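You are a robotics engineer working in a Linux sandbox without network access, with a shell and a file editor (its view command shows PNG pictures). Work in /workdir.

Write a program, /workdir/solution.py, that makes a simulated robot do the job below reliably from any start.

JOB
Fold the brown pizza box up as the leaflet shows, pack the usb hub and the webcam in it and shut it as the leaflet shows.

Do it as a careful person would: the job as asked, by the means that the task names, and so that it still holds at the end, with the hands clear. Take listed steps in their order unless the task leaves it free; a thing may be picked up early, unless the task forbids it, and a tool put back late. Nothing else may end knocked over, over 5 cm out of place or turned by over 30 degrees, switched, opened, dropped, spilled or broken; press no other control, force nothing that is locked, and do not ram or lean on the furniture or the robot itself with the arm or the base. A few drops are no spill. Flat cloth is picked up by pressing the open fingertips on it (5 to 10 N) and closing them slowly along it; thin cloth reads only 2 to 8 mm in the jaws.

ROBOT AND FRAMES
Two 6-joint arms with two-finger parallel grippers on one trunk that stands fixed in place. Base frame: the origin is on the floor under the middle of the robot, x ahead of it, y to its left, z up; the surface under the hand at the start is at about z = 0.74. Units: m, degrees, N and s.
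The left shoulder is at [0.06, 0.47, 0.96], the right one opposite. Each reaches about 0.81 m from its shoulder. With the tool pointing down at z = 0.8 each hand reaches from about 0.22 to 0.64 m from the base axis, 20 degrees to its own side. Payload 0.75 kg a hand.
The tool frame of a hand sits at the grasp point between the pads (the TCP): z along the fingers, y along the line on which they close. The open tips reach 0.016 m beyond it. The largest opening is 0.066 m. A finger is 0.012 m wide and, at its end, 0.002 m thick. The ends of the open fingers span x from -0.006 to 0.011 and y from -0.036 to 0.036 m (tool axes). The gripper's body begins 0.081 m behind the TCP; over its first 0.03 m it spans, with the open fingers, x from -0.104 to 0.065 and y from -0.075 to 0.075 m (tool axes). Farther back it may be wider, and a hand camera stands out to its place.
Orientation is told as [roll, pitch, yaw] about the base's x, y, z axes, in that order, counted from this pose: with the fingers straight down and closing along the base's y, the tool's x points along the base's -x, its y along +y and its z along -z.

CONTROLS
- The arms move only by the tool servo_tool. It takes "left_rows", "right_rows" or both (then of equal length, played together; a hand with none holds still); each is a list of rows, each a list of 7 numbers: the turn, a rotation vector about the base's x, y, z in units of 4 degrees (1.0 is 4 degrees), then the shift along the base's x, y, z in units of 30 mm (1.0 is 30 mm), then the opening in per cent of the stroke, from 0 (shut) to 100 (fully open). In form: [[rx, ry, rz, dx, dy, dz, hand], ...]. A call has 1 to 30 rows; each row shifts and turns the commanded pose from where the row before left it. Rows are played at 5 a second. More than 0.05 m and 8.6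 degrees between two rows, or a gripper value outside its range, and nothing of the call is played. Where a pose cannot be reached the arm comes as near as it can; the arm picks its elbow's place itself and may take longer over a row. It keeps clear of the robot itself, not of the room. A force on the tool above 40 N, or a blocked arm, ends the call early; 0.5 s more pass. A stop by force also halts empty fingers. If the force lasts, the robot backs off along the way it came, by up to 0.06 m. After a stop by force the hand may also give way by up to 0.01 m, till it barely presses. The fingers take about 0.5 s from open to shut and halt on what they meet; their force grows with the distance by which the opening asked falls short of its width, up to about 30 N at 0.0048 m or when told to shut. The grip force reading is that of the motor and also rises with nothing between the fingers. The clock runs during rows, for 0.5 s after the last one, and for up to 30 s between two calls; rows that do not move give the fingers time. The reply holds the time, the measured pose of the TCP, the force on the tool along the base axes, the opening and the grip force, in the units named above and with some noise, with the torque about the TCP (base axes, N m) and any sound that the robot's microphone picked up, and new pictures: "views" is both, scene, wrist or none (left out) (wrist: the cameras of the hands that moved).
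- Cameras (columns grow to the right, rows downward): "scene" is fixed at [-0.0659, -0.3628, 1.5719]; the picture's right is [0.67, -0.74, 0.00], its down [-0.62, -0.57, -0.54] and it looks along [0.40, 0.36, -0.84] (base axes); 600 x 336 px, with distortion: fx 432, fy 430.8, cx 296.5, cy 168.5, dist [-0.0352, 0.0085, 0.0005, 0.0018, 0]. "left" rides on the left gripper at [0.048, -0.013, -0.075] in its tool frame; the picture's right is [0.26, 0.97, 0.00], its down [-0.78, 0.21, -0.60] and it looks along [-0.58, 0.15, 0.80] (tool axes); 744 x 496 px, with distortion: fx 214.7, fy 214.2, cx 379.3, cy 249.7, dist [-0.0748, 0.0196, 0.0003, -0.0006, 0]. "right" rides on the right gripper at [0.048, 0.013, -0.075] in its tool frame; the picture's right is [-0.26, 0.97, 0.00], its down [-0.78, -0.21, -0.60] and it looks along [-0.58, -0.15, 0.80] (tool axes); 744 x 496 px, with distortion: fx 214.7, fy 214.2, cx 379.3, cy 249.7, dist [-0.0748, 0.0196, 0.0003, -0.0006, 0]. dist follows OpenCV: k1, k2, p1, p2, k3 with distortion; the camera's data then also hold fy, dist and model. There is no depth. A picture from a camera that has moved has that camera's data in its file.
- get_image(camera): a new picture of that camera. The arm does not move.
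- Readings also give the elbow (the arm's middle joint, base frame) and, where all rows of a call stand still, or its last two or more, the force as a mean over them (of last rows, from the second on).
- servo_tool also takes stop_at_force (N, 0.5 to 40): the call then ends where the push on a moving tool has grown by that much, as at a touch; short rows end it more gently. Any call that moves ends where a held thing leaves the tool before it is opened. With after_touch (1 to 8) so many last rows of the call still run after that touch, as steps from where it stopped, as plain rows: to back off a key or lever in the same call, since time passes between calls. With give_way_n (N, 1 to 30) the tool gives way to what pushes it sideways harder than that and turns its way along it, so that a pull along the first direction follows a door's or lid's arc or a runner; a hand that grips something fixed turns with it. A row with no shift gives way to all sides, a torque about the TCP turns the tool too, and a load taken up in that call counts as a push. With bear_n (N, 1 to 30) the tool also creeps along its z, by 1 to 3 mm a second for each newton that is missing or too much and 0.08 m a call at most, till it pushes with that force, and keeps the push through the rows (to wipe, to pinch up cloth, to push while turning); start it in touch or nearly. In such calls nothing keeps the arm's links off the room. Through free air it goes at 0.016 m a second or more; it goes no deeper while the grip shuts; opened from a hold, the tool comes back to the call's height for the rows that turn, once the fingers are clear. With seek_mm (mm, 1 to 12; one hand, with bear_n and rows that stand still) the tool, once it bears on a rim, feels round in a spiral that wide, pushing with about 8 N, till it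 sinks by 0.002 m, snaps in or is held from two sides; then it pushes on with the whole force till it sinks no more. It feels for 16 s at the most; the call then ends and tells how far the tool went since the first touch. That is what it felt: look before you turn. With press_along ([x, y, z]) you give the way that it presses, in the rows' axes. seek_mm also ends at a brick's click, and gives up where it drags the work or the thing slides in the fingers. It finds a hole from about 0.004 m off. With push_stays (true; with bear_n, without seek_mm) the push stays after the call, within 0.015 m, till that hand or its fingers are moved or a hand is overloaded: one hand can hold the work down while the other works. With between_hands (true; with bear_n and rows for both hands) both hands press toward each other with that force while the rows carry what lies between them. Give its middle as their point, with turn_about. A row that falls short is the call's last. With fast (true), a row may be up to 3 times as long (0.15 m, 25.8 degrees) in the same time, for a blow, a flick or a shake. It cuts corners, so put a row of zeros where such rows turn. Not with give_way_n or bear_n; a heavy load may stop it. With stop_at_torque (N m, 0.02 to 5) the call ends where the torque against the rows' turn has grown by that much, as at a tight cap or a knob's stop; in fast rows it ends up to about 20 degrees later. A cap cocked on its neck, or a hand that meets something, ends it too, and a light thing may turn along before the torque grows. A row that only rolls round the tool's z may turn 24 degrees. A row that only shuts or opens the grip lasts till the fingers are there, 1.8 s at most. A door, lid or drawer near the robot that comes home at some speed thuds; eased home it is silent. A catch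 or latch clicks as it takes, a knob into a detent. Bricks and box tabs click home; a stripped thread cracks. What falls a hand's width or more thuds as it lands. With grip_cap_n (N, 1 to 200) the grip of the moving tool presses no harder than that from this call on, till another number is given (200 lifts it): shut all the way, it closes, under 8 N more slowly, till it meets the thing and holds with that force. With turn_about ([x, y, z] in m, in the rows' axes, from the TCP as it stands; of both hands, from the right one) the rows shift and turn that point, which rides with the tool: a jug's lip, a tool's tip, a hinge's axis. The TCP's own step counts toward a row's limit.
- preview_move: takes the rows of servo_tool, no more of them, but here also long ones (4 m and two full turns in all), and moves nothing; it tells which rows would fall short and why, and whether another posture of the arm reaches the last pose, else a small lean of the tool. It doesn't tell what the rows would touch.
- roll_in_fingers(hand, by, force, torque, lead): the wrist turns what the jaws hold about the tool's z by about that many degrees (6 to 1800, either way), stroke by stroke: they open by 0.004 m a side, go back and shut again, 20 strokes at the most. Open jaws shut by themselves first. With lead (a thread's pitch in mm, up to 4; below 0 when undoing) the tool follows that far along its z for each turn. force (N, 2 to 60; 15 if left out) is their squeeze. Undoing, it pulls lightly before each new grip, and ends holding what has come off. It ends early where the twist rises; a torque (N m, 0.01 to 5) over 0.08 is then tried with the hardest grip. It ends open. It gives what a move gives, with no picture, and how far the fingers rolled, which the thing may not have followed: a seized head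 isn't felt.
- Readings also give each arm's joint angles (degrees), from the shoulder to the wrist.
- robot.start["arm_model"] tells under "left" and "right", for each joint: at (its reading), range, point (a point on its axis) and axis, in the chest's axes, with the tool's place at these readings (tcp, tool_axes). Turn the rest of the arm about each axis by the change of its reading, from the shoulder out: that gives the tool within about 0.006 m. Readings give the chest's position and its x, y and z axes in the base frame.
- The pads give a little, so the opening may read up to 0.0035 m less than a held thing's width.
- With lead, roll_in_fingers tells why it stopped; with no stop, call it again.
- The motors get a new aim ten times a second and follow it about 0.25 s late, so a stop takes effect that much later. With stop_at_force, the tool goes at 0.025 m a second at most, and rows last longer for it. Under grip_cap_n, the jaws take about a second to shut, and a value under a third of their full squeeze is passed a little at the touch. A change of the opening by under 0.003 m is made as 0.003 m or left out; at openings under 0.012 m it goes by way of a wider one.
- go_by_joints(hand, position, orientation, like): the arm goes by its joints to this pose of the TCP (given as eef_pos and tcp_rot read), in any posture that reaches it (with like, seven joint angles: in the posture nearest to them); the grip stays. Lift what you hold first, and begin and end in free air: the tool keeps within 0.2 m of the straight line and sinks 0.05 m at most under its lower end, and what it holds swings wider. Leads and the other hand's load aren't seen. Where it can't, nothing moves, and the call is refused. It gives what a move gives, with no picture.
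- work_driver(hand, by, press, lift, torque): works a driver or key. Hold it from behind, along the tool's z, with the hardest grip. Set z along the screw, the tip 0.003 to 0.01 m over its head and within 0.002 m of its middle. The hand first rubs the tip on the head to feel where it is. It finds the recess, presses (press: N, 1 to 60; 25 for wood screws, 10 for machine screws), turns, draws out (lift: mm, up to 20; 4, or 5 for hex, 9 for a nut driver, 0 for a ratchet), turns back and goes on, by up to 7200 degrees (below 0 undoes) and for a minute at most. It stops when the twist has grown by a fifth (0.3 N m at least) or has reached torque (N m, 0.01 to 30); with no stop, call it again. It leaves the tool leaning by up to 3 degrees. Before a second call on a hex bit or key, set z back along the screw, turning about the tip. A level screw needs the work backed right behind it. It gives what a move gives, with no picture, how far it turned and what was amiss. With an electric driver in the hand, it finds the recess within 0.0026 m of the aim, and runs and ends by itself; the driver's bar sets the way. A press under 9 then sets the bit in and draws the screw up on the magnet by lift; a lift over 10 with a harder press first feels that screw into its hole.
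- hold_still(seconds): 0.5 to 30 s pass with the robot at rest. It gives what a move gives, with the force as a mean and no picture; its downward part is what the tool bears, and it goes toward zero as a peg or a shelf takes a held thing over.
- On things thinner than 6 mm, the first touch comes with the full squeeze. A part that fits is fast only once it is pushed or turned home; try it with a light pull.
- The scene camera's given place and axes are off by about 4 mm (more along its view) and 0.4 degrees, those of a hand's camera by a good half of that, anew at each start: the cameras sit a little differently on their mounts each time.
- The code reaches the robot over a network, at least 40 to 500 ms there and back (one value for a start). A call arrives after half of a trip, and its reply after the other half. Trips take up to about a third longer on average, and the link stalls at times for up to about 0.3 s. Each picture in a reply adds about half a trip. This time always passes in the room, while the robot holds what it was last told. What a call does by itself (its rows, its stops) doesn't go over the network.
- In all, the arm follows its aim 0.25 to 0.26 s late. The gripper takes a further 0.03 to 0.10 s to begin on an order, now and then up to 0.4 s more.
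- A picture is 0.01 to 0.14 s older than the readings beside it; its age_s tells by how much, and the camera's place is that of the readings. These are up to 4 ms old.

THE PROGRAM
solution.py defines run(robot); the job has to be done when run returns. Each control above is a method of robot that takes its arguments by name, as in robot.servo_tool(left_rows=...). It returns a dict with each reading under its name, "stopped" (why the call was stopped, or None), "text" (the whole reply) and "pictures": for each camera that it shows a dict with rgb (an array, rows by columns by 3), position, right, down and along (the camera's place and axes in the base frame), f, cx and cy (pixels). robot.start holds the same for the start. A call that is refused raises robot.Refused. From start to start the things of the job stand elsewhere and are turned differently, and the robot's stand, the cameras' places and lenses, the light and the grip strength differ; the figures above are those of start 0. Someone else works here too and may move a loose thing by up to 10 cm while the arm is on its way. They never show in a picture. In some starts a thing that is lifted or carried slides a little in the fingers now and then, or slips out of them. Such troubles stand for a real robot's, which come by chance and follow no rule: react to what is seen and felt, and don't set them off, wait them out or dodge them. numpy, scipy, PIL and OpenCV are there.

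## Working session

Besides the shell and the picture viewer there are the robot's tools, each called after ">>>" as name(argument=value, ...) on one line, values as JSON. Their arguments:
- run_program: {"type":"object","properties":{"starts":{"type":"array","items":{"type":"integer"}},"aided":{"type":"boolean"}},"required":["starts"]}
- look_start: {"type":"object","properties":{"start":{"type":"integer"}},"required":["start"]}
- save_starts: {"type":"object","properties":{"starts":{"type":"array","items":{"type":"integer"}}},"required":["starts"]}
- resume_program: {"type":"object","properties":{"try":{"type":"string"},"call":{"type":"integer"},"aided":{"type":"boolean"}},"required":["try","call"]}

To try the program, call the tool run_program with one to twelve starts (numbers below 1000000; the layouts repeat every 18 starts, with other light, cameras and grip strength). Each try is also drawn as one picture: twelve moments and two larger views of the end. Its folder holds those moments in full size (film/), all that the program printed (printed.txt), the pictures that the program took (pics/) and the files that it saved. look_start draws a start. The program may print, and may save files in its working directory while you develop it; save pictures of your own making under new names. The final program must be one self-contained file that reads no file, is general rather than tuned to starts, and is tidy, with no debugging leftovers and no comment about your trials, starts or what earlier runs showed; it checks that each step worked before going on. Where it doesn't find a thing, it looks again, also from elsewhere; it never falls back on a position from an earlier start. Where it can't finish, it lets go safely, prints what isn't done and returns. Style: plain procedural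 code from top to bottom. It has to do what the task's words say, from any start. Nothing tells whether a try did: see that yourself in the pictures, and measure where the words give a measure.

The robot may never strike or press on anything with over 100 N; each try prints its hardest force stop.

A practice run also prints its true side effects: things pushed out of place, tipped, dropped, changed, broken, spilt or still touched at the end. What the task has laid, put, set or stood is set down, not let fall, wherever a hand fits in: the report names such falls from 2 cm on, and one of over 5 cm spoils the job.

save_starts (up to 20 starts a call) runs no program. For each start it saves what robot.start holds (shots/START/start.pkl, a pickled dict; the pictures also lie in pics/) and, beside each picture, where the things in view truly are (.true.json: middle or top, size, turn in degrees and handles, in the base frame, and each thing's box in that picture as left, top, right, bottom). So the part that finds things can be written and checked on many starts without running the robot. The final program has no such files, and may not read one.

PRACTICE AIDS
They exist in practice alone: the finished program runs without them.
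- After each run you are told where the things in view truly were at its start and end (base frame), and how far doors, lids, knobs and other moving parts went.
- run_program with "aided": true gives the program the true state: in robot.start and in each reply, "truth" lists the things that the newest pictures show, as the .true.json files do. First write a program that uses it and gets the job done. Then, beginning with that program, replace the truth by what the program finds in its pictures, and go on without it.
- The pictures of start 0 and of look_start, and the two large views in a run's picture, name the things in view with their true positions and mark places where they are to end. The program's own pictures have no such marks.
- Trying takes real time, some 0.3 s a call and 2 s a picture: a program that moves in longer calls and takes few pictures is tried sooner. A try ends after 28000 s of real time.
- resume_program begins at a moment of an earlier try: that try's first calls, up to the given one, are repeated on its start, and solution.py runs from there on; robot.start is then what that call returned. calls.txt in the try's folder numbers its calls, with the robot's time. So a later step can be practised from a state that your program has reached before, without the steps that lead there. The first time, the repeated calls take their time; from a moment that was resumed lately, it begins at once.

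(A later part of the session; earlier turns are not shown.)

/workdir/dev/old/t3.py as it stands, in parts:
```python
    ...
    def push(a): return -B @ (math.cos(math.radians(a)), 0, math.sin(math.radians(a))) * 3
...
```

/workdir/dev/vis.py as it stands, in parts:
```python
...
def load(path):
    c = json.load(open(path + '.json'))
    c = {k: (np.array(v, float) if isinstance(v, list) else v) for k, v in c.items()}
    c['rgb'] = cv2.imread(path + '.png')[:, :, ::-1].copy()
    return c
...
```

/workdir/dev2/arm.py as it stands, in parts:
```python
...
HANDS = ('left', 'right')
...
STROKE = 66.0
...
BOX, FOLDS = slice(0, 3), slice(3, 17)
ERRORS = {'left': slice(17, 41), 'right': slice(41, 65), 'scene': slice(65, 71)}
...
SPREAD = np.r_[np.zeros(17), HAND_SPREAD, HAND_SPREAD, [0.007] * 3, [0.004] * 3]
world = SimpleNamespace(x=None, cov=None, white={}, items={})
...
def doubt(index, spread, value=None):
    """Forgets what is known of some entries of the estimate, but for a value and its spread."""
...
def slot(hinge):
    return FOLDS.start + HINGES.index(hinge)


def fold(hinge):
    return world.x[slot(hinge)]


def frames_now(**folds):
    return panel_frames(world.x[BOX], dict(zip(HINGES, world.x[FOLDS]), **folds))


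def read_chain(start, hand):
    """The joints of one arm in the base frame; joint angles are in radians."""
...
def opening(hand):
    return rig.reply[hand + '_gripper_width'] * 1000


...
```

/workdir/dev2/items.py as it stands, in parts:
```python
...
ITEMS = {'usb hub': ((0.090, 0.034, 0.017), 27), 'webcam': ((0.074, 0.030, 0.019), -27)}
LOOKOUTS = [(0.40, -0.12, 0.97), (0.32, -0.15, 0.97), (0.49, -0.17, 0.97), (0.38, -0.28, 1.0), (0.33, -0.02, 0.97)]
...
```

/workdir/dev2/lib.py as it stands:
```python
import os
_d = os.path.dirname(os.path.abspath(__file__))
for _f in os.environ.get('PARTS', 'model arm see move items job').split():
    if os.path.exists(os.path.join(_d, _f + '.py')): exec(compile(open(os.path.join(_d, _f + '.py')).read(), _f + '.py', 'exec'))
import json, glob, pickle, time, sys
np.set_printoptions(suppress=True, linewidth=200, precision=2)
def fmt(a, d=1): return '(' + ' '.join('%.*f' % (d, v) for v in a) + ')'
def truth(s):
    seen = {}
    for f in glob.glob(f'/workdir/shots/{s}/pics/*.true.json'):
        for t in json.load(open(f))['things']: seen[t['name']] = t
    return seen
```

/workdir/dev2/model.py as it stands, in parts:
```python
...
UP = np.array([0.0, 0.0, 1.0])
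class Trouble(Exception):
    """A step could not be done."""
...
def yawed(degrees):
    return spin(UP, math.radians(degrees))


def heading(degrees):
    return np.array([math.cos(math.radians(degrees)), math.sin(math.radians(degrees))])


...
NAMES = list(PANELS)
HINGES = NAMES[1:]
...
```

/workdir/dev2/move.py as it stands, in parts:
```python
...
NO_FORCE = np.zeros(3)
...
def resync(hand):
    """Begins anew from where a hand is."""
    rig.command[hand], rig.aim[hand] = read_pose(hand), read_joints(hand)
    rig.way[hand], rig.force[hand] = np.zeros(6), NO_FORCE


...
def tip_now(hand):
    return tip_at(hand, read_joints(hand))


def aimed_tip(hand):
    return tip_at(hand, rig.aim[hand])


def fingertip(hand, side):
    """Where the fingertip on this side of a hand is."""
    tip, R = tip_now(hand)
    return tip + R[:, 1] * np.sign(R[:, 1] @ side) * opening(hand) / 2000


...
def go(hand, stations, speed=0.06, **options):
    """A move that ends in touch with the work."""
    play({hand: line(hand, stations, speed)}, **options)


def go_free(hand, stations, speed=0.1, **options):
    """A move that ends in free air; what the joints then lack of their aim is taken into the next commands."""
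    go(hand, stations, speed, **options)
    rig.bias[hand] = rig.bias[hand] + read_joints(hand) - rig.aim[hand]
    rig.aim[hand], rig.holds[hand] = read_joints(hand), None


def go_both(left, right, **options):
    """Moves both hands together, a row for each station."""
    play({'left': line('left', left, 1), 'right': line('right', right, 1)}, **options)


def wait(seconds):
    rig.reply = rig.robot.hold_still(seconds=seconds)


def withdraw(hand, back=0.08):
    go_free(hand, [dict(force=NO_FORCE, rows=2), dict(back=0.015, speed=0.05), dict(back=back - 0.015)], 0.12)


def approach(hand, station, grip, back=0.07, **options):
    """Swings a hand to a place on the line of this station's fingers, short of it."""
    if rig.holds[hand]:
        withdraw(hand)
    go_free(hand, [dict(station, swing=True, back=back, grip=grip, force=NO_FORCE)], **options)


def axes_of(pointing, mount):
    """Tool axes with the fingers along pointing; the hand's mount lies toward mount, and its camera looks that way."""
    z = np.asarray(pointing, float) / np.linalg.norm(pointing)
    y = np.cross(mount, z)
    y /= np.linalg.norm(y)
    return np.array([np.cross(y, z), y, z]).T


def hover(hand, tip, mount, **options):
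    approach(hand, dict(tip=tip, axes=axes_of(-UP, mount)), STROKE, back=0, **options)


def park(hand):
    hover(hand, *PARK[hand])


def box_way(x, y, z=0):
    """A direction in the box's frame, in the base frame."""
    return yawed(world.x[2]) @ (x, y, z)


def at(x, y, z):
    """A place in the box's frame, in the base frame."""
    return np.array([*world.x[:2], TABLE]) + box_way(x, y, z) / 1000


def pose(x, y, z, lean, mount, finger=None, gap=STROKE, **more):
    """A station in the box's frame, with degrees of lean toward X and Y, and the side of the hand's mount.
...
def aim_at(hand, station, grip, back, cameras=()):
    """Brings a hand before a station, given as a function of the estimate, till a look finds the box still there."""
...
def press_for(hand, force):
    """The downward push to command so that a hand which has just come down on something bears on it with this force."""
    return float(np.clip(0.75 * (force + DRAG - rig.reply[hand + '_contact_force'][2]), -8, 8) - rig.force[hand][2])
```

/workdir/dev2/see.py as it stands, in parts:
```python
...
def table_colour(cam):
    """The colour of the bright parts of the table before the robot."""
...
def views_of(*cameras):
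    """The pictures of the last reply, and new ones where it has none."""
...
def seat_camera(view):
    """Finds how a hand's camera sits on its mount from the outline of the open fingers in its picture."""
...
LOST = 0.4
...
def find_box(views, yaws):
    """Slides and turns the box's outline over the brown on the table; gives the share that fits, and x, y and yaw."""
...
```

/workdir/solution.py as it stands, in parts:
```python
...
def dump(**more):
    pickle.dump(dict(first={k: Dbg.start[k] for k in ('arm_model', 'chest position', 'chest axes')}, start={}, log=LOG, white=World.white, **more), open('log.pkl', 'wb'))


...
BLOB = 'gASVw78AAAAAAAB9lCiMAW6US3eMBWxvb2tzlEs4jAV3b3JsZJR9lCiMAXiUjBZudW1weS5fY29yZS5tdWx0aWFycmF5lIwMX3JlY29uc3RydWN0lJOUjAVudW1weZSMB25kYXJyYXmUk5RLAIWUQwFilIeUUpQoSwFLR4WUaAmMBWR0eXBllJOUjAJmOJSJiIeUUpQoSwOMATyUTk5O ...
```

```bash
cd /workdir/dev2; cat > job.py <<'E'


# ---------------------------------------------------------------- holding and placing the box

# Where the box lies (x, y, yaw) so that both hands reach what they need for each part of the job.
SPOTS = {'side+': (0.345, 0.095, -3), 'side-': (0.39, 0.095, 2), 'front': (0.355, 0.095, -3), 'lid': (0.355, 0.045, 0)}


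def lies_at(spot, within, degrees):
    return np.linalg.norm(world.x[:2] - spot[:2]) < within and abs(world.x[2] - spot[2]) < degrees


def carried(hand, goal, share):
    """A hand's aim, carried along with the box for a share of its way to a goal."""
    (tip, R), middle, change = aimed_tip(hand), np.r_[world.x[:2], 0], share * (goal - world.x[BOX])
    return dict(tip=middle + np.r_[change[:2], 0] + yawed(change[2]) @ (tip - middle), axes=yawed(change[2]) @ R)


def hold_down(hand, x, y, lean):
    """Presses the blank onto the table with both fingertips."""
    def spot():
        return pose(x, y, 4.5, (0, lean), (0, -np.sign(lean)))
    if rig.holds[hand] != 'blank':
        aim_at(hand, spot, 60, 0.07)
        go(hand, [dict(spot(), back=0.012, speed=0.1), spot(), dict(force=(0, 0, -12), rows=3)], 0.04, see=True)
        rig.press[hand], rig.holds[hand] = press_for(hand, 13), 'blank'
        look(hand)
    if np.linalg.norm(tip_now(hand)[0] - spot()['tip']) > 0.025:
        raise Trouble('the blank is not under the fingers')


def slide(hand, goal, brace=0):
    """Slides the blank to a spot with the hand that holds it down, and then braces it with a force along X."""
    press = -rig.press[hand] * UP
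    for _ in range(4):
        if lies_at(goal, 0.005, 3):
            break
        way = np.r_[goal[:2] - world.x[:2], 0] / max(np.linalg.norm(goal[:2] - world.x[:2]), 0.01)
        go(hand, [dict(carried(hand, goal, t), force=press + 4.5 * way) for t in (0.02, 0.25, 0.5, 0.75, 1)] + [dict(rows=2)], 0.05, see=True)
        look(hand, moved=goal)
    if not lies_at(goal, 0.015, 7):
        raise Trouble('the blank does not slide to its place')
    lag = (tip_now(hand)[0] - aimed_tip(hand)[0]) * (1, 1, 0)
    go(hand, [dict(shift=lag, force=press + box_way(brace, 0, -6), rows=3)])


def leave_wall():
    go_free('right', [dict(force=NO_FORCE, rows=2), dict(grip=33, rows=2), dict(back=0.08)], 0.08, grip_cap_n=200, see=True)


def place_tray():
    """Slides the tray by its rolled front wall to where the lid is worked on."""
    def wall():
        return pose(10, -78, 20, (0, 0), (1, 0))
    if lies_at(SPOTS['lid'], 0.015, 5):
        return
    aim_at('right', wall, 40, 0.065)
    go('right', [dict(wall(), back=0.04, speed=0.1), wall(), dict(grip=0), dict(rows=2)], grip_cap_n=20)
    for _ in range(3):
        if opening('right') > 4 and not lies_at(SPOTS['lid'], 0.005, 3):
            go('right', [carried('right', SPOTS['lid'], 1), dict(rows=2)], see=True)
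            look('right', moved=SPOTS['lid'])
    leave_wall()
    look('right')
    if not lies_at(SPOTS['lid'], 0.015, 5):
        raise Trouble('the tray does not slide to its place')


def hold_tray(lean, force):
    """Holds the tray by pressing on the top of its rolled wall."""
    def spot():
        return pose(0, -73.5, 55, (0, -lean), (0, 1))
    if rig.holds['right'] != 'tray':
        look('right')
        place_tray()
        aim_at('right', spot, 60, 0.04)
        go('right', [dict(spot(), back=0.008, speed=0.1), spot(), dict(force=(0, 0, -force), rows=4)], 0.04, see=True)
        rig.holds['right'] = 'tray'
        look('right')
    if np.linalg.norm(tip_now('right')[0] - spot()['tip']) > 0.02:
        raise Trouble('the tray is not under the fingers')


# ---------------------------------------------------------------- starting a fold, and the side walls

# A crease's place for the fingers, the way to its panel's edge, the panel's width, and the side for the hand's mount.
CREASES = {'side+': ((81.5, 50), (1, 0), 51, (0, 1)), 'side-': ((-81.5, 50), (-1, 0), 51, (0, 1)),
           'flap': ((0, 286.2), (0, 1), 42.3, (1, 0)), 'inner': ((0, -139.3), (0, -1), 48.7, (1, 0))}
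INBOARD = 8.5


def straddle(hinge, inboard=INBOARD, tilt=-3, gap=STROKE, **more):
    """The inner fingertip on the card so many mm short of a crease, and the hand leaning away from the outer one."""
    place, way, _, mount = CREASES[hinge]
    way = np.array(way)
    return pose(*(place - (inboard - 0.1 * max(tilt, 0)) * way), 3, -tilt * way, mount, -way, gap, **more)


def pry(hand, hinge):
    """Starts a fold: the inner fingertip pins the card by the crease, the outer one nips the panel's edge, and the hand rolls."""
    place, way, width, _ = CREASES[hinge]
    inboard, top, stations = INBOARD, 27 if hinge == 'inner' else 24, []
    go_free(hand, [straddle(hinge, back=0.012)])
    for _ in range(3):
        stations += [straddle(hinge, inboard, back=0.008, speed=0.08), straddle(hinge, inboard, speed=0.04), dict(force=(0, 0, -12), rows=3)]
        go(hand, stations)
        landed = (at(*place, 3) - fingertip(hand, -box_way(*way))) @ box_way(*way) * 1000
        if abs(landed - INBOARD) < 3.5:
            break
        inboard, stations = inboard - 0.8 * (landed - INBOARD), [dict(force=NO_FORCE, rows=2), dict(back=0.008)]
    meet, press = width + landed, max(11, press_for(hand, 12))
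    closing = [straddle(hinge, inboard, gap=gap, grip=gap - 1) for gap in np.arange(meet, 63.5, 6)[::-1]]
    go(hand, [dict(force=-press * UP)] + closing, grip_cap_n=200)
    go(hand, [dict(grip=meet - 13), dict(rows=2)], grip_cap_n=8)
    go(hand, [straddle(hinge, inboard, tilt, opening(hand), grip=meet - 13) for tilt in np.linspace(0, top, 7)] + [dict(rows=2)], 0.12)
    gaps = np.linspace(opening(hand), STROKE, 4)
    stations = [straddle(hinge, inboard, top, gap, grip=last, force=(0, 0, 4 - press)) for gap, last in zip([*gaps[1:], STROKE], gaps)]
    stations += [straddle(hinge, inboard, tilt) for tilt in np.linspace(top, 0, 5)[1:]]
    go(hand, stations + [dict(force=NO_FORCE, rows=2), dict(back=0.012), dict(back=0.04, speed=0.1)], 0.16, grip_cap_n=200, see=True)


def start_fold(hand, hinge, least):
    """Pries at a flat panel till its edge stays off the table."""
    aim_at(hand, lambda: straddle(hinge), STROKE, 0.07)
    for _ in range(10):
        pry(hand, hinge)
        look(hand, **{hinge: max(fold(hinge), 5)})
        if fold(hinge) + (fold('top') if hinge == 'inner' else 0) > least:
            return
    raise Trouble('the edge of the %s panel does not come off the table' % hinge)


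def side_station(side, angle, below, push=(0, 0), **more):
    """The outer fingertip so many mm below a side wall's edge; push is along the wall and square to it."""
    place, way, width, mount = CREASES[side]
    (c, s), out = heading(angle), np.array([*way, 0])
    along, square = c * out + s * UP, c * UP - s * out
    tip = (*place, 1.5) + width * along - 1.5 * square - below * (along if angle > 90 else UP)
    return pose(*tip, out[:2] * np.interp(angle, (20, 70), (8, 0)), mount, way, force=push[1] * square - push[0] * along, **more)


def lift_side(side):
    """The outer pad bears on the raised edge of a side wall and lifts it past the angle where it could slip."""
    (_, way, width, _), rest = CREASES[side], min(fold(side), 68)
    below = min(width * math.sin(math.radians(rest)) - 0.5, 12)
    start = side_station(side, rest, below, shift=0.006 * box_way(*way))
    arc = [side_station(side, a, below, (np.interp(a, (35, 70), (7, 2)), np.interp(a, (rest, rest + 12), (0, 2.5))))
           for a in np.arange(rest + 3, 72, 4)]
    bear = side_station(side, rest, below, (7 * (rest < 45), 0), rows=5)
    go('left', [dict(start, back=0.015, speed=0.08), start, dict(rows=1), bear, dict(rows=1)] + arc, 0.04, see=True)
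    look('left', **{side: max(65, fold(side))})


def overbend_side(side, most, seconds):
    """Pushes a raised side wall on, down toward the floor, and holds it there a while."""
    place, way, _, _ = CREASES[side]
    arc = [side_station(side, a, np.interp(a, (110, 140), (12, 8)), (0, 2.5)) for a in range(75, most - 8, 6)]
    go('left', arc + [side_station(side, most - 6, 8, (0, 8), rows=3)], 0.05)
    for _ in range(6):
        offset = fingertip('left', box_way(*way)) - at(*place, 1.5)
        lack = most - 2.3 - math.degrees(math.atan2(offset[2], offset @ box_way(*way))) % 360
        if lack < 1.5:
            break
        go('left', [dict(force=rig.force['left'] - np.clip(0.6 * lack, 1.5, 4) * UP, rows=2), dict(rows=2)])
    go('left', [dict(force=rig.force['left'] + 4 * UP, rows=2)])
    wait(seconds)
    go_free('left', [side_station(side, a, 12) for a in range(most - 5, 60, -10)] + [dict(back=0.05)], 0.06, see=True)
    look('left', **{side: 88})
    look('left', **{'fear' + side[-1]: -10, 'bear' + side[-1]: -10})


def stand_up(side):
    for attempt in range(7):
        if fold(side) > 82:
            return
        if fold(side) < 25:
            start_fold('left', side, 3)
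        else:
            aim_at('left', lambda: straddle(side), STROKE, 0.07)
        lift_side(side)
        if fold(side) > 45:
            overbend_side(side, 149, 10 + 3 * attempt)
        else:
            go_free('left', [dict(force=NO_FORCE, rows=2), dict(back=0.05)], 0.06, see=True)
            look('left', **{side: 8})
    raise Trouble('a side wall does not stand')


def raise_sides():
    if not lies_at(SPOTS['side+'], 0.05, 10):
        hold_down('left', float(np.clip(1000 * (0.3 - world.x[0]), 0, 50)), 45, 10)
        slide('left', SPOTS['side+'])
    park('left')
    for side, brace in (('side+', 3), ('side-', -3)):
        if fold(side) < 82:
            hold_down('right', -10, -63, -41)
            slide('right', SPOTS[side], brace)
            stand_up(side)
    withdraw('right')


# ---------------------------------------------------------------- the ears

EAR_LEAN = {-1: -28, 1: 12}


def ear_signs(ear):
    return (1 if '+' in ear else -1), (1 if 'bear' in ear else -1)


def ear_station(ear, angle):
    """The outer fingertip low down on its arc round an ear's crease; toward the end the jaws shut and the hand leans inward."""
    (s, e), (c, n), (along, across) = ear_signs(ear), heading(87), heading(angle)
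    up, inward, onward = np.array([s * c, 0, n]), np.array([-s * n, 0, c]), np.array([0, e, 0])
    behind = across * onward - along * inward
    tip = (s * 81.5, e * 78.1, 1.5) + 14 * up + 44 * (along * onward + across * inward) + (2 + 5 * across) * behind
    gap, lean = np.interp(angle, (0, 80, 102, 130), (STROKE, 28, 28, 0)), np.interp(angle, (110, 160), (0, 24))
    return pose(*tip, (-s * lean, EAR_LEAN[e]), (0, 1), (s, 0), gap)


def tuck_ear(hand, ear):
    """Pushes an ear round its crease, and then sets its side wall upright again."""
    (s, e), side = ear_signs(ear), 'side' + ear[-1]
    for attempt in range(4):
        if fold(ear) > 76:
            return
        aim_at(hand, lambda: ear_station(ear, min(fold(ear), 60) - 18), STROKE, 0.06)
        look(hand, **{ear: fold(ear)})
        arc = [ear_station(ear, angle) for angle in [*np.arange(min(fold(ear), 60) - 18, 162, 11), 162]]
        go(hand, arc + [dict(rows=8 + 10 * attempt)])
        home = [ear_station(ear, angle) for angle in range(147, 55, -15)] + [dict(back=0.06)]
        nudge = [pose(s * x, e * 50, z, (0, EAR_LEAN[e]), (0, 1), (s, 0), 50) for x, z in ((100, 65), (100, 36), (79, 36), (94, 36), (94, 70))]
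        go_free(hand, home + nudge, 0.08, see=True)
        look(hand, **{side: 89})
        look(hand, **{ear: 83})
    raise Trouble('an ear does not stay folded')


def tuck_front_ears():
    hold_down('left', -15, 55, 42)
    slide('left', SPOTS['front'])
    tuck_ear('right', 'fear+')
    tuck_ear('right', 'fear-')


def tuck_back_ears():
    hold_tray(28, 18)
    tuck_ear('left', 'bear+')
    tuck_ear('left', 'bear-')


# ---------------------------------------------------------------- the front wall


def curl():
    return fold('top') + fold('inner')


def on_inner_wall(front, curled, radius):
    """A point (Y, Z) on the outer face of the inner wall, with the front wall and its roll folded by these angles."""
    wall, top, inner = (heading(180 - angle) for angle in (front, front + curled / 2, front + curled))
    return (-81.5, 1.5) + 51.1 * wall + 6.7 * top + radius * inner + 1.5 * heading(270 - front - curled)


def front_station(point, lean, gap, finger, **more):
    """The right hand with its near (-1) or far (+1) fingertip at a point (Y, Z) before the front wall."""
    return pose(10, *point, (0, -lean), (1, 0), (0, finger), gap, **more)


def raise_front():
    """Lifts the front wall, with its roll in line, on the ramp of the near finger's pad."""
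    ramp, edge = heading(125), on_inner_wall(fold('front'), curl(), 48.7)
    slack = min((edge[1] - 2.5) / ramp[1], 20)
    start = front_station(edge - slack * ramp - (10, 0), 30, 46, -1)
    approach('right', start, 46, back=0.03)
    path = [front_station(on_inner_wall(f, curl() + 0.3 * f, 48.7) - slack * ramp + (2, 0), 30, 46, -1) for f in range(0, 81, 8)]
    go('right', [start] + path + [dict(rows=3)], 0.05)
    go_free('right', path[:4:-1] + [dict(shift=box_way(0, -0.025)), dict(back=0.03)], 0.08, see=True)
    look('right', front=40, top=4, inner=10)


def roll_station(curled):
    """The far fingertip on the inner wall, and from a curl of 60 degrees on the near one behind the front wall."""
    point, lean = on_inner_wall(89, curled, 42), np.interp(curled, (60, 100, 150), (35, 24, 0))
    gap = min(STROKE, (point[0] - np.interp(curled, (50, 85, 130), (-98, -88, -85))) / math.cos(math.radians(lean)))
    return front_station(point, lean, gap, 1, force=(0, 0, -4 * max(0, heading(curled)[1])))


def roll_front():
    """The far fingertip rolls the inner wall over and down while the near one backs the front wall; a pinch then seats the tabs."""
    front, curled = fold('front'), curl()
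    start = front_station(on_inner_wall(front, curled, 40) - (22, 0), 35, 0, 1)
    approach('right', start, 0, back=0.04)
    rise = [front_station(on_inner_wall(front + t * (88 - front), curled + t * (40 - curled), 40), 35, 0, 1) for t in np.arange(6) / 6]
    go('right', [start] + rise + [roll_station(c) for c in range(40, 101, 10)], 0.05)
    go('right', [roll_station(c) for c in range(110, 131, 10)], 0.05)
    go('right', [roll_station(c) for c in range(140, 161, 10)], 0.05)
    go('right', [front_station((-78, 11), 0, 0, 1, force=NO_FORCE, rows=3), dict(rows=3)], 0.04)
    go('right', [dict(force=box_way(0, -10), rows=3), dict(rows=2)], grip_cap_n=6)
    go('right', [dict(force=box_way(0, -10, -10), rows=3), dict(rows=2)])
    leave_wall()
    look('right', front=90, top=82, inner=98)


def front_is_locked():
    return fold('front') > 82 and curl() > 160


def fold_front():
    for _ in range(6):
        if front_is_locked():
            withdraw('left', 0.1)
            return
        tuck_front_ears()
        if fold('front') < 15:
            start_fold('right', 'inner', 3)
            raise_front()
        if fold('front') > 15:
            roll_front()
    raise Trouble('the front wall does not lock')


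# ---------------------------------------------------------------- the lid


def lid_end(back, lid):
    """Where (Y, Z) the lid's far crease is."""
    return (81.5, 1.5) + 51.1 * heading(back) + 153.6 * heading(back + lid)


def raise_lid():
    """Curls the flap's edge off the table and lifts flap, lid and back wall on the ramp of the far finger's pad."""
    def edge(back):
        tilt = back + min(9, back) + fold('flap')
        return lid_end(back, min(9, back)) + 42.3 * heading(tilt) + 1.5 * heading(tilt - 90), heading(max(55, tilt))

    def station(back, away=0):
        (point, ramp), slack = edge(back), (edge(0)[0][1] - 2.5) / heading(55)[1]
        return pose(0, *(point - np.interp(back, (15, 60), (slack, 22)) * ramp + (away - 2, 0)), (0, 30), (1, 0), (0, 1), 46)
    hold_tray(28, 18)
    for _ in range(4):
        if fold('back') > 15:
            withdraw('right', 0.04)
            return
        start_fold('left', 'flap', 4)
        approach('left', station(0, 12), 46, back=0.03)
        go('left', [station(0, 12)] + [station(back) for back in (0, 1, 2, 4, 7, 10, 14)], 0.05)
        go('left', [station(back) for back in range(18, 93, 5)] + [dict(rows=10)], 0.1)
        go_free('left', [station(back) for back in range(80, 25, -7)] + [dict(shift=box_way(0, 0.03, -0.005)), dict(back=0.04)], see=True)
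        look('left', 'right', back=35, lid=0)
    raise Trouble('the lid does not rise')


def corner_station(back, lid, down=0, forward=0):
    """The left hand astride the lid's crease: one fingertip on the lid and, from about 65 degrees on, the other behind the back wall."""
    inward = heading(back + lid + 90)
    front = lid_end(back, lid) - np.interp(back + lid, (94, 110), (20, 96)) * heading(max(back + lid, 60)) - 2.5 * inward
    span, lean = (83.5, 40) - front, np.interp(back + lid, (45, 110, 140), (55, 45, 38))
    lean = min(lean, math.degrees(math.atan2(-span[1], span[0]))) if lid > 45 else lean
    return pose(0, *front, (0, lean), (1, 0), (0, -1), min(STROKE, np.linalg.norm(span)), force=(0, *(down * inward - (forward, 0))))


def tip_lid(most):
    """Pushes the lid from behind till the back wall stands and the lid's crease is bent by this angle."""
    def start():
        return corner_station(fold('back') - 8, fold('lid'))
    aim_at('left', start, STROKE, 0.05)
    back, lid = fold('back'), fold('lid')
    rise = [corner_station(b, lid + 10 * (b - back) / (90 - back), 1) for b in np.arange(back, 90, 6)]
    go('left', [start()] + rise + [corner_station(90, a, 1.5) for a in np.arange(most, lid + 8, -4)[::-1]] + [dict(rows=2)], 0.05)
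    doubt([slot('back'), slot('lid')], (1, 4), (90, most))


def let_lid_back(lid):
    go_free('left', [corner_station(90 - 52 * t, lid + (24 - lid) * t) for t in np.linspace(0.1, 1, 10)] + [dict(back=0.05)], 0.12, see=True)
    look('left', 'right', back=46, lid=32)


def stand_lid():
    """Bends the back wall and the lid till the lid stays about upright."""
    hold_tray(40, 14)
    for _ in range(3):
        if fold('back') + fold('lid') > 62:
            return
        tip_lid(58)
        wait(5)
        let_lid_back(58)
    raise Trouble('the lid does not stand')


def on_lid(point, **folds):
    """A place on the flat blank's lid, in mm, and the lid's axes, in the base frame."""
    R, p = (frame[NAMES.index('lid')] for frame in frames_now(**folds))
    return p + R @ point / 1000, R


def pinch_station(hinge, angle, **more):
    """The jaws across a wing or the flap of the raised lid; as the flap folds, the lid leans back."""
    if hinge == 'flap':
        crease, R = on_lid((10, 286.2, 0), back=fold('back') - 0.1 * angle, lid=fold('lid') - 0.1 * angle)
        out, along, radius, tilt, mount = R[:, 1], -R[:, 0], 0.022, heading(65), -1
    else:
        side = 1 if '+' in hinge else -1
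        crease, R = on_lid((77 * side, 252, 0))
        out, along, radius, tilt, mount = side * R[:, 0], R[:, 1], 0.034, heading(22), 1
    panel = heading(angle) @ (out, R[:, 2])
    return dict(tip=crease + radius * panel, axes=axes_of(-tilt @ (along, panel), mount * panel), **more)


def rise_over_lid():
    """Moves the left hand along the lid till it is beyond its end."""
    end, R = on_lid((0, 350, 0))
    go_free('left', [dict(shift=max(0, (end - aimed_tip('left')[0]) @ R[:, 1]) * R[:, 1])], 0.12, see=True)


def pinch_over(hinge, most, seconds):
    """Pinches a wing or the flap and turns it about its crease."""
    aim_at('left', lambda: pinch_station(hinge, fold(hinge)), 46, 0.06)
    look('left', back=fold('back'), lid=fold('lid'))
    rest, end = fold(hinge), 0.62 * (most - 15)
    go_free('left', [pinch_station(hinge, rest, back=0.03)], 0.08)
    go('left', [pinch_station(hinge, rest), dict(grip=0, rows=1), dict(rows=1)])
    go('left', [pinch_station(hinge, a) for a in np.arange(most, rest + 3, -6)[::-1]] + [dict(rows=3)], 0.2)
    wait(seconds)
    home = [pinch_station(hinge, a) for a in np.linspace(most, end, 10)]
    go_free('left', home + [dict(grip=26, rows=2), dict(back=0.05, speed=0.08)], 0.2)
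    if hinge == 'flap':
        go_free('left', [dict(shift=0.08 * UP)], 0.12, see=True)
    else:
        rise_over_lid()
    doubt(slot(hinge), 10, end)
    look('left', 'right', back=fold('back') - 12 * (hinge == 'flap'), lid=fold('lid'))
    look('left', 'right', **{hinge: end})


def fold_wings_and_flap():
    stand_lid()
    for wing, x in (('wing+', 70), ('wing-', -70)):
        for attempt in range(3):
            if fold(wing) < 86:
                if wing == 'wing-':
                    approach('left', dict(pinch_station(wing, 60), tip=on_lid((x, 335, 60))[0]), 46, back=0)
                pinch_over(wing, 158 + 2 * attempt, 15 + 7 * attempt)
        if fold(wing) < 80:
            raise Trouble('a wing does not stay folded')
    for _ in range(3):
        if fold('flap') > 45:
            return
        pinch_over('flap', 118, 0.5)
    raise Trouble('the flap does not stay folded')


def blade_station(lid, flap, push=0):
    """The right hand's shut fingertips on the outer face of the flap."""
    along, inward = heading(90 + lid + flap), heading(180 + lid + flap)
    return pose(0, *(lid_end(90, lid) + 23 * along - 2 * inward), (0, -48), (1, 0), grip=0, force=(0, *(push * inward)))


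def tuck_flap():
    """The left hand lowers the lid while the right one bends the flap in behind the front wall."""
    withdraw('right', 0.06)
    approach('right', blade_station(fold('lid'), fold('flap')), 0, back=0.045, see=True)
    held = fold('lid')
    look('right', lid=held + 2, flap=fold('flap'))
    lid, flap = fold('lid'), fold('flap')
    go_free('right', [dict(blade_station(lid, flap), back=0.012)], 0.06)
    go('right', [blade_station(lid, flap)], 0.04)
    for first, last in (((lid, flap, 0, 1.5), (68, 105, 4.5, 2.5)), ((68, 105, 4.5, 2.5), (80, 100, 4.5, 4))):
        rows = np.linspace(first, last, 12)
        go_both([corner_station(90, angle + held - lid, down, push) for angle, _, push, down in rows] + [{}] * 2,
                [blade_station(angle, bend, push) for angle, bend, push, _ in rows] + [{}] * 2)
    go_both([corner_station(90, 82, 4, push) for push in (3.5, 2.5, 1.5, 0.5)],
            [dict(force=NO_FORCE, rows=2), dict(shift=box_way(0, -0.01, 0.002), rows=2), dict(shift=box_way(0, -0.03, 0.02), rows=3)], see=True)
    look('right', lid=88, flap=90)


def is_shut():
    return fold('back') + fold('lid') > 174 and min(fold('flap'), fold('wing+'), fold('wing-')) > 75


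def shut_lid():
    for _ in range(4):
        hold_tray(40, 14)
        approach('left', dict(corner_station(fold('back') - 8, fold('lid')), shift=0.12 * UP), STROKE, back=0.06)
        tip_lid(62)
        tuck_flap()
        if fold('flap') < 70:
            let_lid_back(70)
            look('left', 'right', flap=62)
            continue
        go('left', [corner_station(90, a, 8) for a in range(83, 93, 2)] + [dict(rows=5)], 0.04)
        go_free('left', [dict(force=NO_FORCE, rows=2), dict(shift=(0, 0.004, 0.03), grip=STROKE), dict(shift=(0, 0.03, 0.08))], 0.04)
        park('right')
        wait(10)
        look('left', 'right', back=88, lid=92)
        if is_shut():
            return
    raise Trouble('the lid does not stay shut')


# ---------------------------------------------------------------- the job


def connect(robot):
    rig.robot, rig.reply = robot, robot.start
    world.x, world.cov = np.zeros(len(SPREAD)), np.diag(SPREAD ** 2)
    for hand in HANDS:
        rig.arms[hand] = read_chain(robot.start, hand)
        rig.grip[hand], rig.bias[hand], rig.holds[hand] = opening(hand), np.zeros(6), None
        resync(hand)
    for name in ERRORS:
        world.white[name] = table_colour(robot.start['pictures'][name])
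    for view in views_of(*HANDS):
        seat_camera(view)


def survey():
    """Finds the blank, and lets each hand learn its own errors from it."""
    for attempt in range(3):
        world.x[:2] = 0.35, 0.1
        share, spot = find_box(views_of(*ERRORS), range(-180, 180, 3))
        if share > 0.5:
            break
        hover('left', (0.32, 0.42 - 0.12 * attempt, 1.0), (1, 0, 0))
        hover('right', LOOKOUTS[attempt], (1, 0, 0))
    else:
        raise Trouble('the blank is not to be seen')
    doubt(BOX, (0.02, 0.02, 4), spot)
    estimate(views_of('scene'))
    hover('right', LOOKOUTS[0], (1, 0, 0))
    hover('left', (np.clip(world.x[0] + 0.02, 0.3, 0.45), max(world.x[1] + 0.1, 0.17), 0.95), (1, 0, 0), see=True)
    for hand in HANDS:
        estimate(views_of(hand), searched=True)
    look(*ERRORS)


def back_off():
    """Opens the hands where they are and lifts them clear."""
    for hand in HANDS:
        resync(hand)
        for stations in ([dict(grip=min(STROKE, opening(hand) + 14), rows=4)], [dict(back=0.04)],
                         [dict(shift=UP * np.clip(0.93 - tip_now(hand)[0][2], 0, 0.12))]):
            try:
                go_free(hand, stations, 0.06, grip_cap_n=200)
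            except Trouble:
                continue


STEPS = [('find the blank', survey, ()), ('make room to fold', make_room, ()),
         ('raise the side walls', raise_sides, ('side+', 'side-')), ('tuck the front ears in', tuck_front_ears, ('fear+', 'fear-')),
         ('fold the front wall', fold_front, ('front', 'inner')), ('tuck the back ears in', tuck_back_ears, ('bear+', 'bear-')),
         ('raise the lid', raise_lid, ('back', 'lid')), ('pack the usb hub and the webcam', pack, ()),
         ('fold the wings and the flap', fold_wings_and_flap, ('back', 'lid', 'wing+', 'wing-', 'flap')),
         ('shut the lid', shut_lid, ('back', 'lid', 'flap'))]


def persist(step, hinges):
    """Does a step; after trouble the hands back off, the box is measured anew, and the step is taken up again."""
    for tries_left in (2, 1, 0):
        try:
            return step()
        except Trouble:
            back_off()
            if not tries_left:
                raise
        if step is not survey:
            hover('right', LOOKOUTS[0], (1, 0, 0))
            hover('left', (0.38, 0.26, 1.03), (1, 0, 0), see=True)
            look(*ERRORS, **{hinge: max(fold(hinge), 75) for hinge in hinges})


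def run(robot):
    connect(robot)
    for index, (_, step, hinges) in enumerate(STEPS):
        try:
            persist(step, hinges)
        except Trouble as reason:
            print('Stopped, because %s. Not done: %s.' % (reason, '; '.join(name for name, _, _ in STEPS[index:])))
            return
    park('left')
    print('The box is folded, packed and shut.')
E
cat > dbg.py <<'E'


# ================================================================ development only
import pickle, zlib, base64, traceback, time, sys
DBG = SimpleNamespace(n=0, looks=0, truth={}, last={}, log=[], start=None, depth=0, post=None, step=0, stale=set(), cpu=0)
PARTS = {'front wall': 'front', 'wall top': 'top', 'inner wall': 'inner', 'back wall': 'back', 'lid': 'lid', 'lid flap': 'flap',
         'right side': 'side+', 'left side': 'side-', 'right front ear': 'fear+', 'left front ear': 'fear-',
         'right back ear': 'bear+', 'left back ear': 'bear-', 'right lid wing': 'wing+', 'left lid wing': 'wing-'}


def fmt(a, d=1):
    return '(' + ' '.join('%.*f' % (d, v) for v in a) + ')'


def in_box(p):
    return yawed(world.x[2]).T @ (p - at(0, 0, 0)) * 1000


def true_state(reply):
    out, t = {}, reply.get('truth') or []
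    for thing in (t['things'] if isinstance(t, dict) else t):
        n = thing['name'][16:]
        if thing['name'].startswith('brown pizza box') and n in PARTS: out[PARTS[n]] = thing['now']
        if thing['name'] in ITEMS: out[thing['name']] = (*thing['centre'], thing['yaw'], thing.get('tilt', 0))
        if thing['name'] == 'brown pizza box': out['box'] = (*thing['centre'], thing['yaw'], thing['tilt'])
    return out


def where():
    return '/'.join(f.name for f in traceback.extract_stack() if f.name in globals() and f.name not in ('run', 'persist', 'where', 'play', 'go', 'go_free', 'estimate', 'look', 'job', 'approach', 'hover', 'spot_item', 'go_both', 'main'))[-46:]


class Counted:
    def __init__(self, robot):
        self.robot, self.start, self.Refused = robot, robot.start, robot.Refused
        DBG.truth = true_state(robot.start)

    def __getattr__(self, name):
        def call(**kw):
            try:
                r = getattr(self.robot, name)(**kw)
            except self.Refused as e:
                print('!! refused', str(e)[:200]); raise
            DBG.n += 1
            if name != 'get_image': DBG.truth = {}
            if r.get('pictures'): DBG.truth = dict(DBG.truth, **true_state(r))
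            if name != 'get_image':
                DBG.log.append(dict(kind='move', call=DBG.n, where=where(), reply={k: v for k, v in r.items() if k not in ('pictures', 'truth')}, x=world.x.copy(),
                                    hands={h: dict(aim=rig.aim[h], force=rig.force[h], grip=rig.grip[h]) for h in HANDS if h + '_rows' in kw}))
                if r.get('stopped') and 'left the tool' not in r['stopped']: print('!! #%d stop %s: %s' % (DBG.n, where(), r['stopped'][:160]))
                for l in r['text'].split('\n'):
                    if 'heard' in l and ('thud' in l or VERBOSE): print('   #%d' % DBG.n, l[:100])
            return r
        return call


def slim(views):
    return [dict({k: w for k, w in v.items() if k not in ('rgb', 'balanced', 'tint', 'light', 'open', 'card', 'q', 'mount')}, crc=zlib.crc32(np.ascontiguousarray(v['rgb']).tobytes())) for v in views]


def readings():
    return {k: v for k, v in rig.reply.items() if k not in ('pictures', 'truth', 'text')}


_estimate, _look, _spot_item, _back_off, _persist = estimate, look, spot_item, back_off, persist


def estimate(views, moved=None, searched=False, **expected):
    before, t0 = (world.x.copy(), world.cov.copy()), time.process_time()
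    result = _estimate(views, moved, searched, **expected)
    DBG.looks += 1; DBG.cpu += time.process_time() - t0
    DBG.log.append(dict(kind='look', call=DBG.n, n=DBG.looks, where=where(), before=before, x=world.x.copy(), truth=DBG.truth, views=slim(views), reply=readings(),
                        args=dict(moved=moved, searched=searched, **expected), result=result))
    if result[0] <= LOST and result[1] >= 25 or searched and DBG.step: print(' ? #%d L%d %s %s share %.2f/%d%s' % (DBG.n, DBG.looks, where(), ''.join(v['name'][0] for v in views), *result, ' searched' * searched))
    return result


def look(*cameras, moved=None, **expected):
    views = _look(*cameras, moved=moved, **expected)
    t, notes = DBG.truth, []
    for h in HINGES:
        if h in t and h in expected and abs(t[h] - fold(h)) > (5 if h != 'top' else 9) or h in t and abs(t[h] - fold(h)) > 12:
            notes.append('%s %.0f TRUE %.0f%s' % (h, fold(h), t[h], '' if h in expected else '~'))
            if GUARD and abs(t[h] - fold(h)) > GUARD: doubt(slot(h), 1.5, t[h])
    if 'box' in t and (np.hypot(*(world.x[:2] - t['box'][:2])) > 0.012 or abs(world.x[2] - t['box'][3]) > 3 or t['box'][4] > 2):
        notes.append('box %s TRUE %s' % (fmt(world.x[:3] * (1000, 1000, 1), 0), fmt(np.array(t['box']) * (1000, 1000, 1000, 1, 1), 0)))
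        if GUARD and np.hypot(*(world.x[:2] - t['box'][:2])) > 0.02: doubt(BOX, (0.003, 0.003, 1), (*t['box'][:2], t['box'][3]))
    if notes: print(' ! #%d L%d %s %s' % (DBG.n, DBG.looks, where()[-28:], '; '.join(notes)))
    if VERBOSE and expected: print('   #%d L%d %s %s' % (DBG.n, DBG.looks, where()[-20:], ' '.join('%s %.0f/%.0f' % (h, fold(h), t.get(h, np.nan)) for h in expected)))
    return views


def spot_item(view, name):
    spot, t = _spot_item(view, name), DBG.truth.get(name)
    DBG.log.append(dict(kind='item', call=DBG.n, where=where(), name=name, x=world.x.copy(), truth=DBG.truth, views=slim([view]), reply=readings(), spot=spot))
    if t and spot is not None and (np.hypot(*(spot[:2] - t[:2])) > 0.014 or abs((spot[2] - t[3] + 90) % 180 - 90) > 6 or t[4] > 3) or VERBOSE > 1:
        print(' ! #%d %s %s %s TRUE %s' % (DBG.n, name, view['name'], None if spot is None else fmt(spot * (1000, 1000, 1), 0), t and fmt(np.array(t) * (1000, 1000, 1000, 1, 1), 0)))
    return spot


def back_off():
    print('!! #%d TROUBLE' % DBG.n, sys.exc_info()[1], '@', '/'.join(f.name for f in traceback.extract_tb(sys.exc_info()[2]))[-70:])
    if STOP_AT_TROUBLE: raise SystemExit
    _back_off()


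def checkpoint(name):
    state = dict(dbg={k: getattr(DBG, k) for k in ('n', 'looks', 'start', 'step')}, world=vars(world),
                 rig={k: v for k, v in vars(rig).items() if k not in ('robot', 'reply', 'arms')}, reply=readings())
    pickle.dump(state, open('cp_%s.pkl' % name, 'wb'))


def persist(step, hinges):
    DBG.step = [s[1] for s in STEPS].index(step)
    checkpoint(DBG.step); n, k = DBG.n, len(DBG.log)
    if DBG.step > LAST_STEP: raise SystemExit
    _persist(step, hinges)
    seen = {}
    for e in DBG.log[k:]:
        if e['kind'] == 'look': seen.update(e['truth'])
    pries = sum(1 for e in DBG.log[k:] if e['kind'] == 'look' and e['where'].endswith('start_fold') and not e['args']['searched'])
    print('%d %s #%d-%d %s%s' % (DBG.step, step.__name__[:9], n, DBG.n, ' '.join('%s %.0f/%.0f' % (h, fold(h), seen.get(h, np.nan)) for h in hinges), ' pries %d' % pries if pries else ''))


job = run


def run(robot):
    try:
        if BLOB:
            state = pickle.loads(base64.b64decode(BLOB))
            vars(DBG).update(state['dbg']); vars(world).update(state['world']); vars(rig).update(state['rig'])
            rig.arms = {h: read_chain(DBG.start, h) for h in HANDS}
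            rig.robot, rig.reply = Counted(robot), dict(state['reply'], **{k: v for k, v in robot.start.items() if k != 'pictures'})
            for _, step, hinges in STEPS[DBG.step:]: persist(step, hinges)
        else:
            DBG.start = {k: robot.start[k] for k in ('arm_model', 'chest position', 'chest axes')}
            job(Counted(robot))
    except SystemExit:
        pass
    except Exception:
        print(traceback.format_exc()[-900:])
    print('cpu %.0f of %.0f' % (DBG.cpu, time.process_time()))
    pickle.dump(dict(start=DBG.start, log=DBG.log, white=world.white), open('log.pkl', 'wb'))


GUARD, VERBOSE, STOP_AT_TROUBLE, LAST_STEP = 8, 0, False, 99
E
cat > build.sh <<'E'
#!/bin/bash
# build.sh ['python settings'] ; CP=runs/x/cp_N.pkl embeds a checkpoint ; FINAL=1 leaves dbg out
cd /workdir/dev2; cat model.py arm.py see.py move.py items.py job.py > ../solution.py
if [ -z "$FINAL" ]; then cat dbg.py >> ../solution.py; echo "$1" >> ../solution.py
if [ -n "$CP" ]; then python3 -c "
import base64,pickle,glob
b=open(glob.glob('/workdir/$CP')[0],'rb').read(); open('/workdir/solution.py','a').write('\nBLOB = %r\n' % base64.b64encode(b).decode()); print('resume at call', pickle.loads(b)['dbg']['n'])"
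else echo "BLOB = None" >> ../solution.py; fi; fi
python3 -c "import ast;ast.parse(open('/workdir/solution.py').read())"
E
chmod +x build.sh
cat > /tmp/t2.py <<'E'
import sys; sys.path.insert(0,'/workdir/dev2')
import lib; from lib import *
class F:
    def __init__(s,d): s.start=d
def one(s):
    d=pickle.load(open(f'/workdir/shots/{s}/start.pkl','rb')); connect(F(d)); T=truth(s); b=T['brown pizza box']; bt=np.array([*b['centre'][:2],b['yaw']])
    world.x[:2]=0.35,0.1; t0=time.time()
    share,spot=find_box(views_of(*ERRORS),range(-180,180,3)); o='%2d %.2f %s'%(s,share,fmt((spot-bt)*(1000,1000,1),0))
    doubt(BOX,(0.02,0.02,4),spot); o+=' scene %.2f/%d'%estimate(views_of('scene'))
    for h in HANDS: o+=' %s %.2f/%d'%(h[0],*estimate(views_of(h),searched=True))
    o+=' all %.2f/%d'%estimate(views_of(*ERRORS))+fmt((world.x[:3]-bt)*(1000,1000,1),0)
    for n in ITEMS:
        for c in ('right','scene'):
            sp=spot_item(views_of(c)[0],n); t=T[n]
            o+=' %s:%s'%(n[0]+c[0],'-' if sp is None else fmt((*(sp[:2]-t['centre'][:2])*1000,(sp[2]-t['yaw']+90)%180-90),0))
    return o+' white %.0f %.0f %.0f'%tuple(world.white[c][1] for c in ERRORS)+' %.0fs'%(time.time()-t0)
from multiprocessing import Pool
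print('\n'.join(Pool(2).map(one,range(18))))
E
OMP_NUM_THREADS=1 python3 /tmp/t2.py
```

```text
 0 1.85 (7 -1 1) scene 0.94/244 l 0.94/242 r 0.89/76 all 0.93/567(1 1 0) ur:- us:(4 1 2) wr:(20 -296 3) ws:(4 2 5) white 139 125 147 23s
 1 2.10 (1 2 2) scene 0.94/184 l 0.97/196 r 0.98/131 all 0.96/510(-2 0 0) ur:(2 -1 2) us:(2 -3 1) wr:(1 -1 0) ws:(455 -370 -3) white 164 183 136 17s
 2 1.62 (-4 -8 0) scene 0.66/203 l 0.98/132 r 0.82/65 all 0.79/393(-1 -1 -0) ur:(2 -0 1) us:(1 -2 -1) wr:(-0 -1 1) ws:(-2 0 1) white 172 150 140 17s
 3 1.89 (-1 7 4) scene 0.87/129 l 0.96/233 r 0.97/140 all 0.94/501(4 -1 0) ur:(9 -2 1) us:(5 -3 3) wr:(161 -328 -79) ws:(4 0 4) white 165 172 150 21s
 4 1.63 (9 -1 -1) scene 0.99/177 l 0.96/229 r 0.96/63 all 0.97/470(10 0 -0) ur:(13 -1 -1) us:- wr:(9 0 -3) ws:- white 159 173 121 21s
 5 1.79 (-15 -14 2) scene 0.90/154 l 0.94/232 r 0.93/60 all 0.93/446(4 2 -0) ur:(3 3 -2) us:- wr:(29 -374 85) ws:(362 -423 87) white 192 196 139 20s
 6 1.00 (-5 -0 2) scene 0.50/277 l 0.97/160 r 0.93/89 all 0.72/526(-4 -1 1) ur:(-0 -1 0) us:(2 -1 -3) wr:(125 -236 -7) ws:(2 -0 -7) white 166 184 155 16s
 7 1.68 (6 -5 1) scene 0.55/210 l 0.93/162 r 0.88/97 all 0.75/472(1 0 1) ur:(4 0 0) us:(3 -1 1) wr:(3 1 -2) ws:(2 -2 1) white 157 163 146 22s
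 8 1.81 (2 -3 0) scene 0.77/122 l 0.91/238 r 0.98/78 all 0.89/434(-3 -3 0) ur:(0 -3 -1) us:(1 -5 -1) wr:(-2 -5 0) ws:(-3 -4 2) white 166 160 152 18s
 9 1.98 (7 1 0) scene 0.88/263 l 0.86/212 r 0.95/88 all 0.88/563(2 -1 0) ur:(6 -3 1) us:- wr:(-197 -115 -4) ws:(3 -4 3) white 162 164 158 18s
10 1.58 (19 16 -2) scene 0.47/167 l 0.81/232 r 0.95/87 all 0.72/489(24 2 -2) ur:(14 -4 -4) us:- wr:(-135 -309 65) ws:(-14 -2 2) white 167 160 162 17s
11 1.67 (0 8 -1) scene 0.98/160 l 0.94/227 r 0.89/92 all 0.95/479(5 1 -0) ur:(7 1 0) us:(9 2 -1) wr:(-87 -303 86) ws:(1 -3 0) white 155 169 161 19s
12 1.89 (-2 -7 -1) scene 0.93/120 l 0.95/218 r 0.98/93 all 0.96/429(0 -1 -0) ur:(1 -1 -1) us:(1 -2 -1) wr:- ws:(-0 -1 -1) white 157 168 132 17s
13 2.03 (-1 8 1) scene 0.98/258 l 0.96/250 r 0.94/83 all 0.96/591(3 5 1) ur:(5 6 -1) us:- wr:(5 5 0) ws:(8 3 -2) white 158 159 163 19s
14 1.71 (-4 -9 0) scene 0.98/179 l 0.98/206 r 0.85/97 all 0.95/482(2 -0 0) ur:(5 -0 0) us:- wr:(106 -270 -72) ws:(2 -1 -0) white 153 138 148 25s
15 1.99 (10 1 -1) scene 0.66/265 l 0.97/173 r 0.82/131 all 0.79/569(6 3 -1) ur:(6 2 -2) us:- wr:(5 2 6) ws:(-70 -362 54) white 152 141 170 16s
16 2.04 (10 -3 -1) scene 0.93/139 l 0.97/209 r 0.93/72 all 0.95/422(4 2 0) ur:(3 2 -0) us:(4 -0 -0) wr:(3 1 -1) ws:(3 -0 4) white 158 155 139 18s
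17 1.95 (-10 10 0) scene 0.98/168 l 0.97/175 r 0.96/97 all 0.97/441(1 2 -0) ur:(-3 1 1) us:(-0 -2 -1) wr:(-1 4 3) ws:(360 -327 27) white 143 196 133 22s
```

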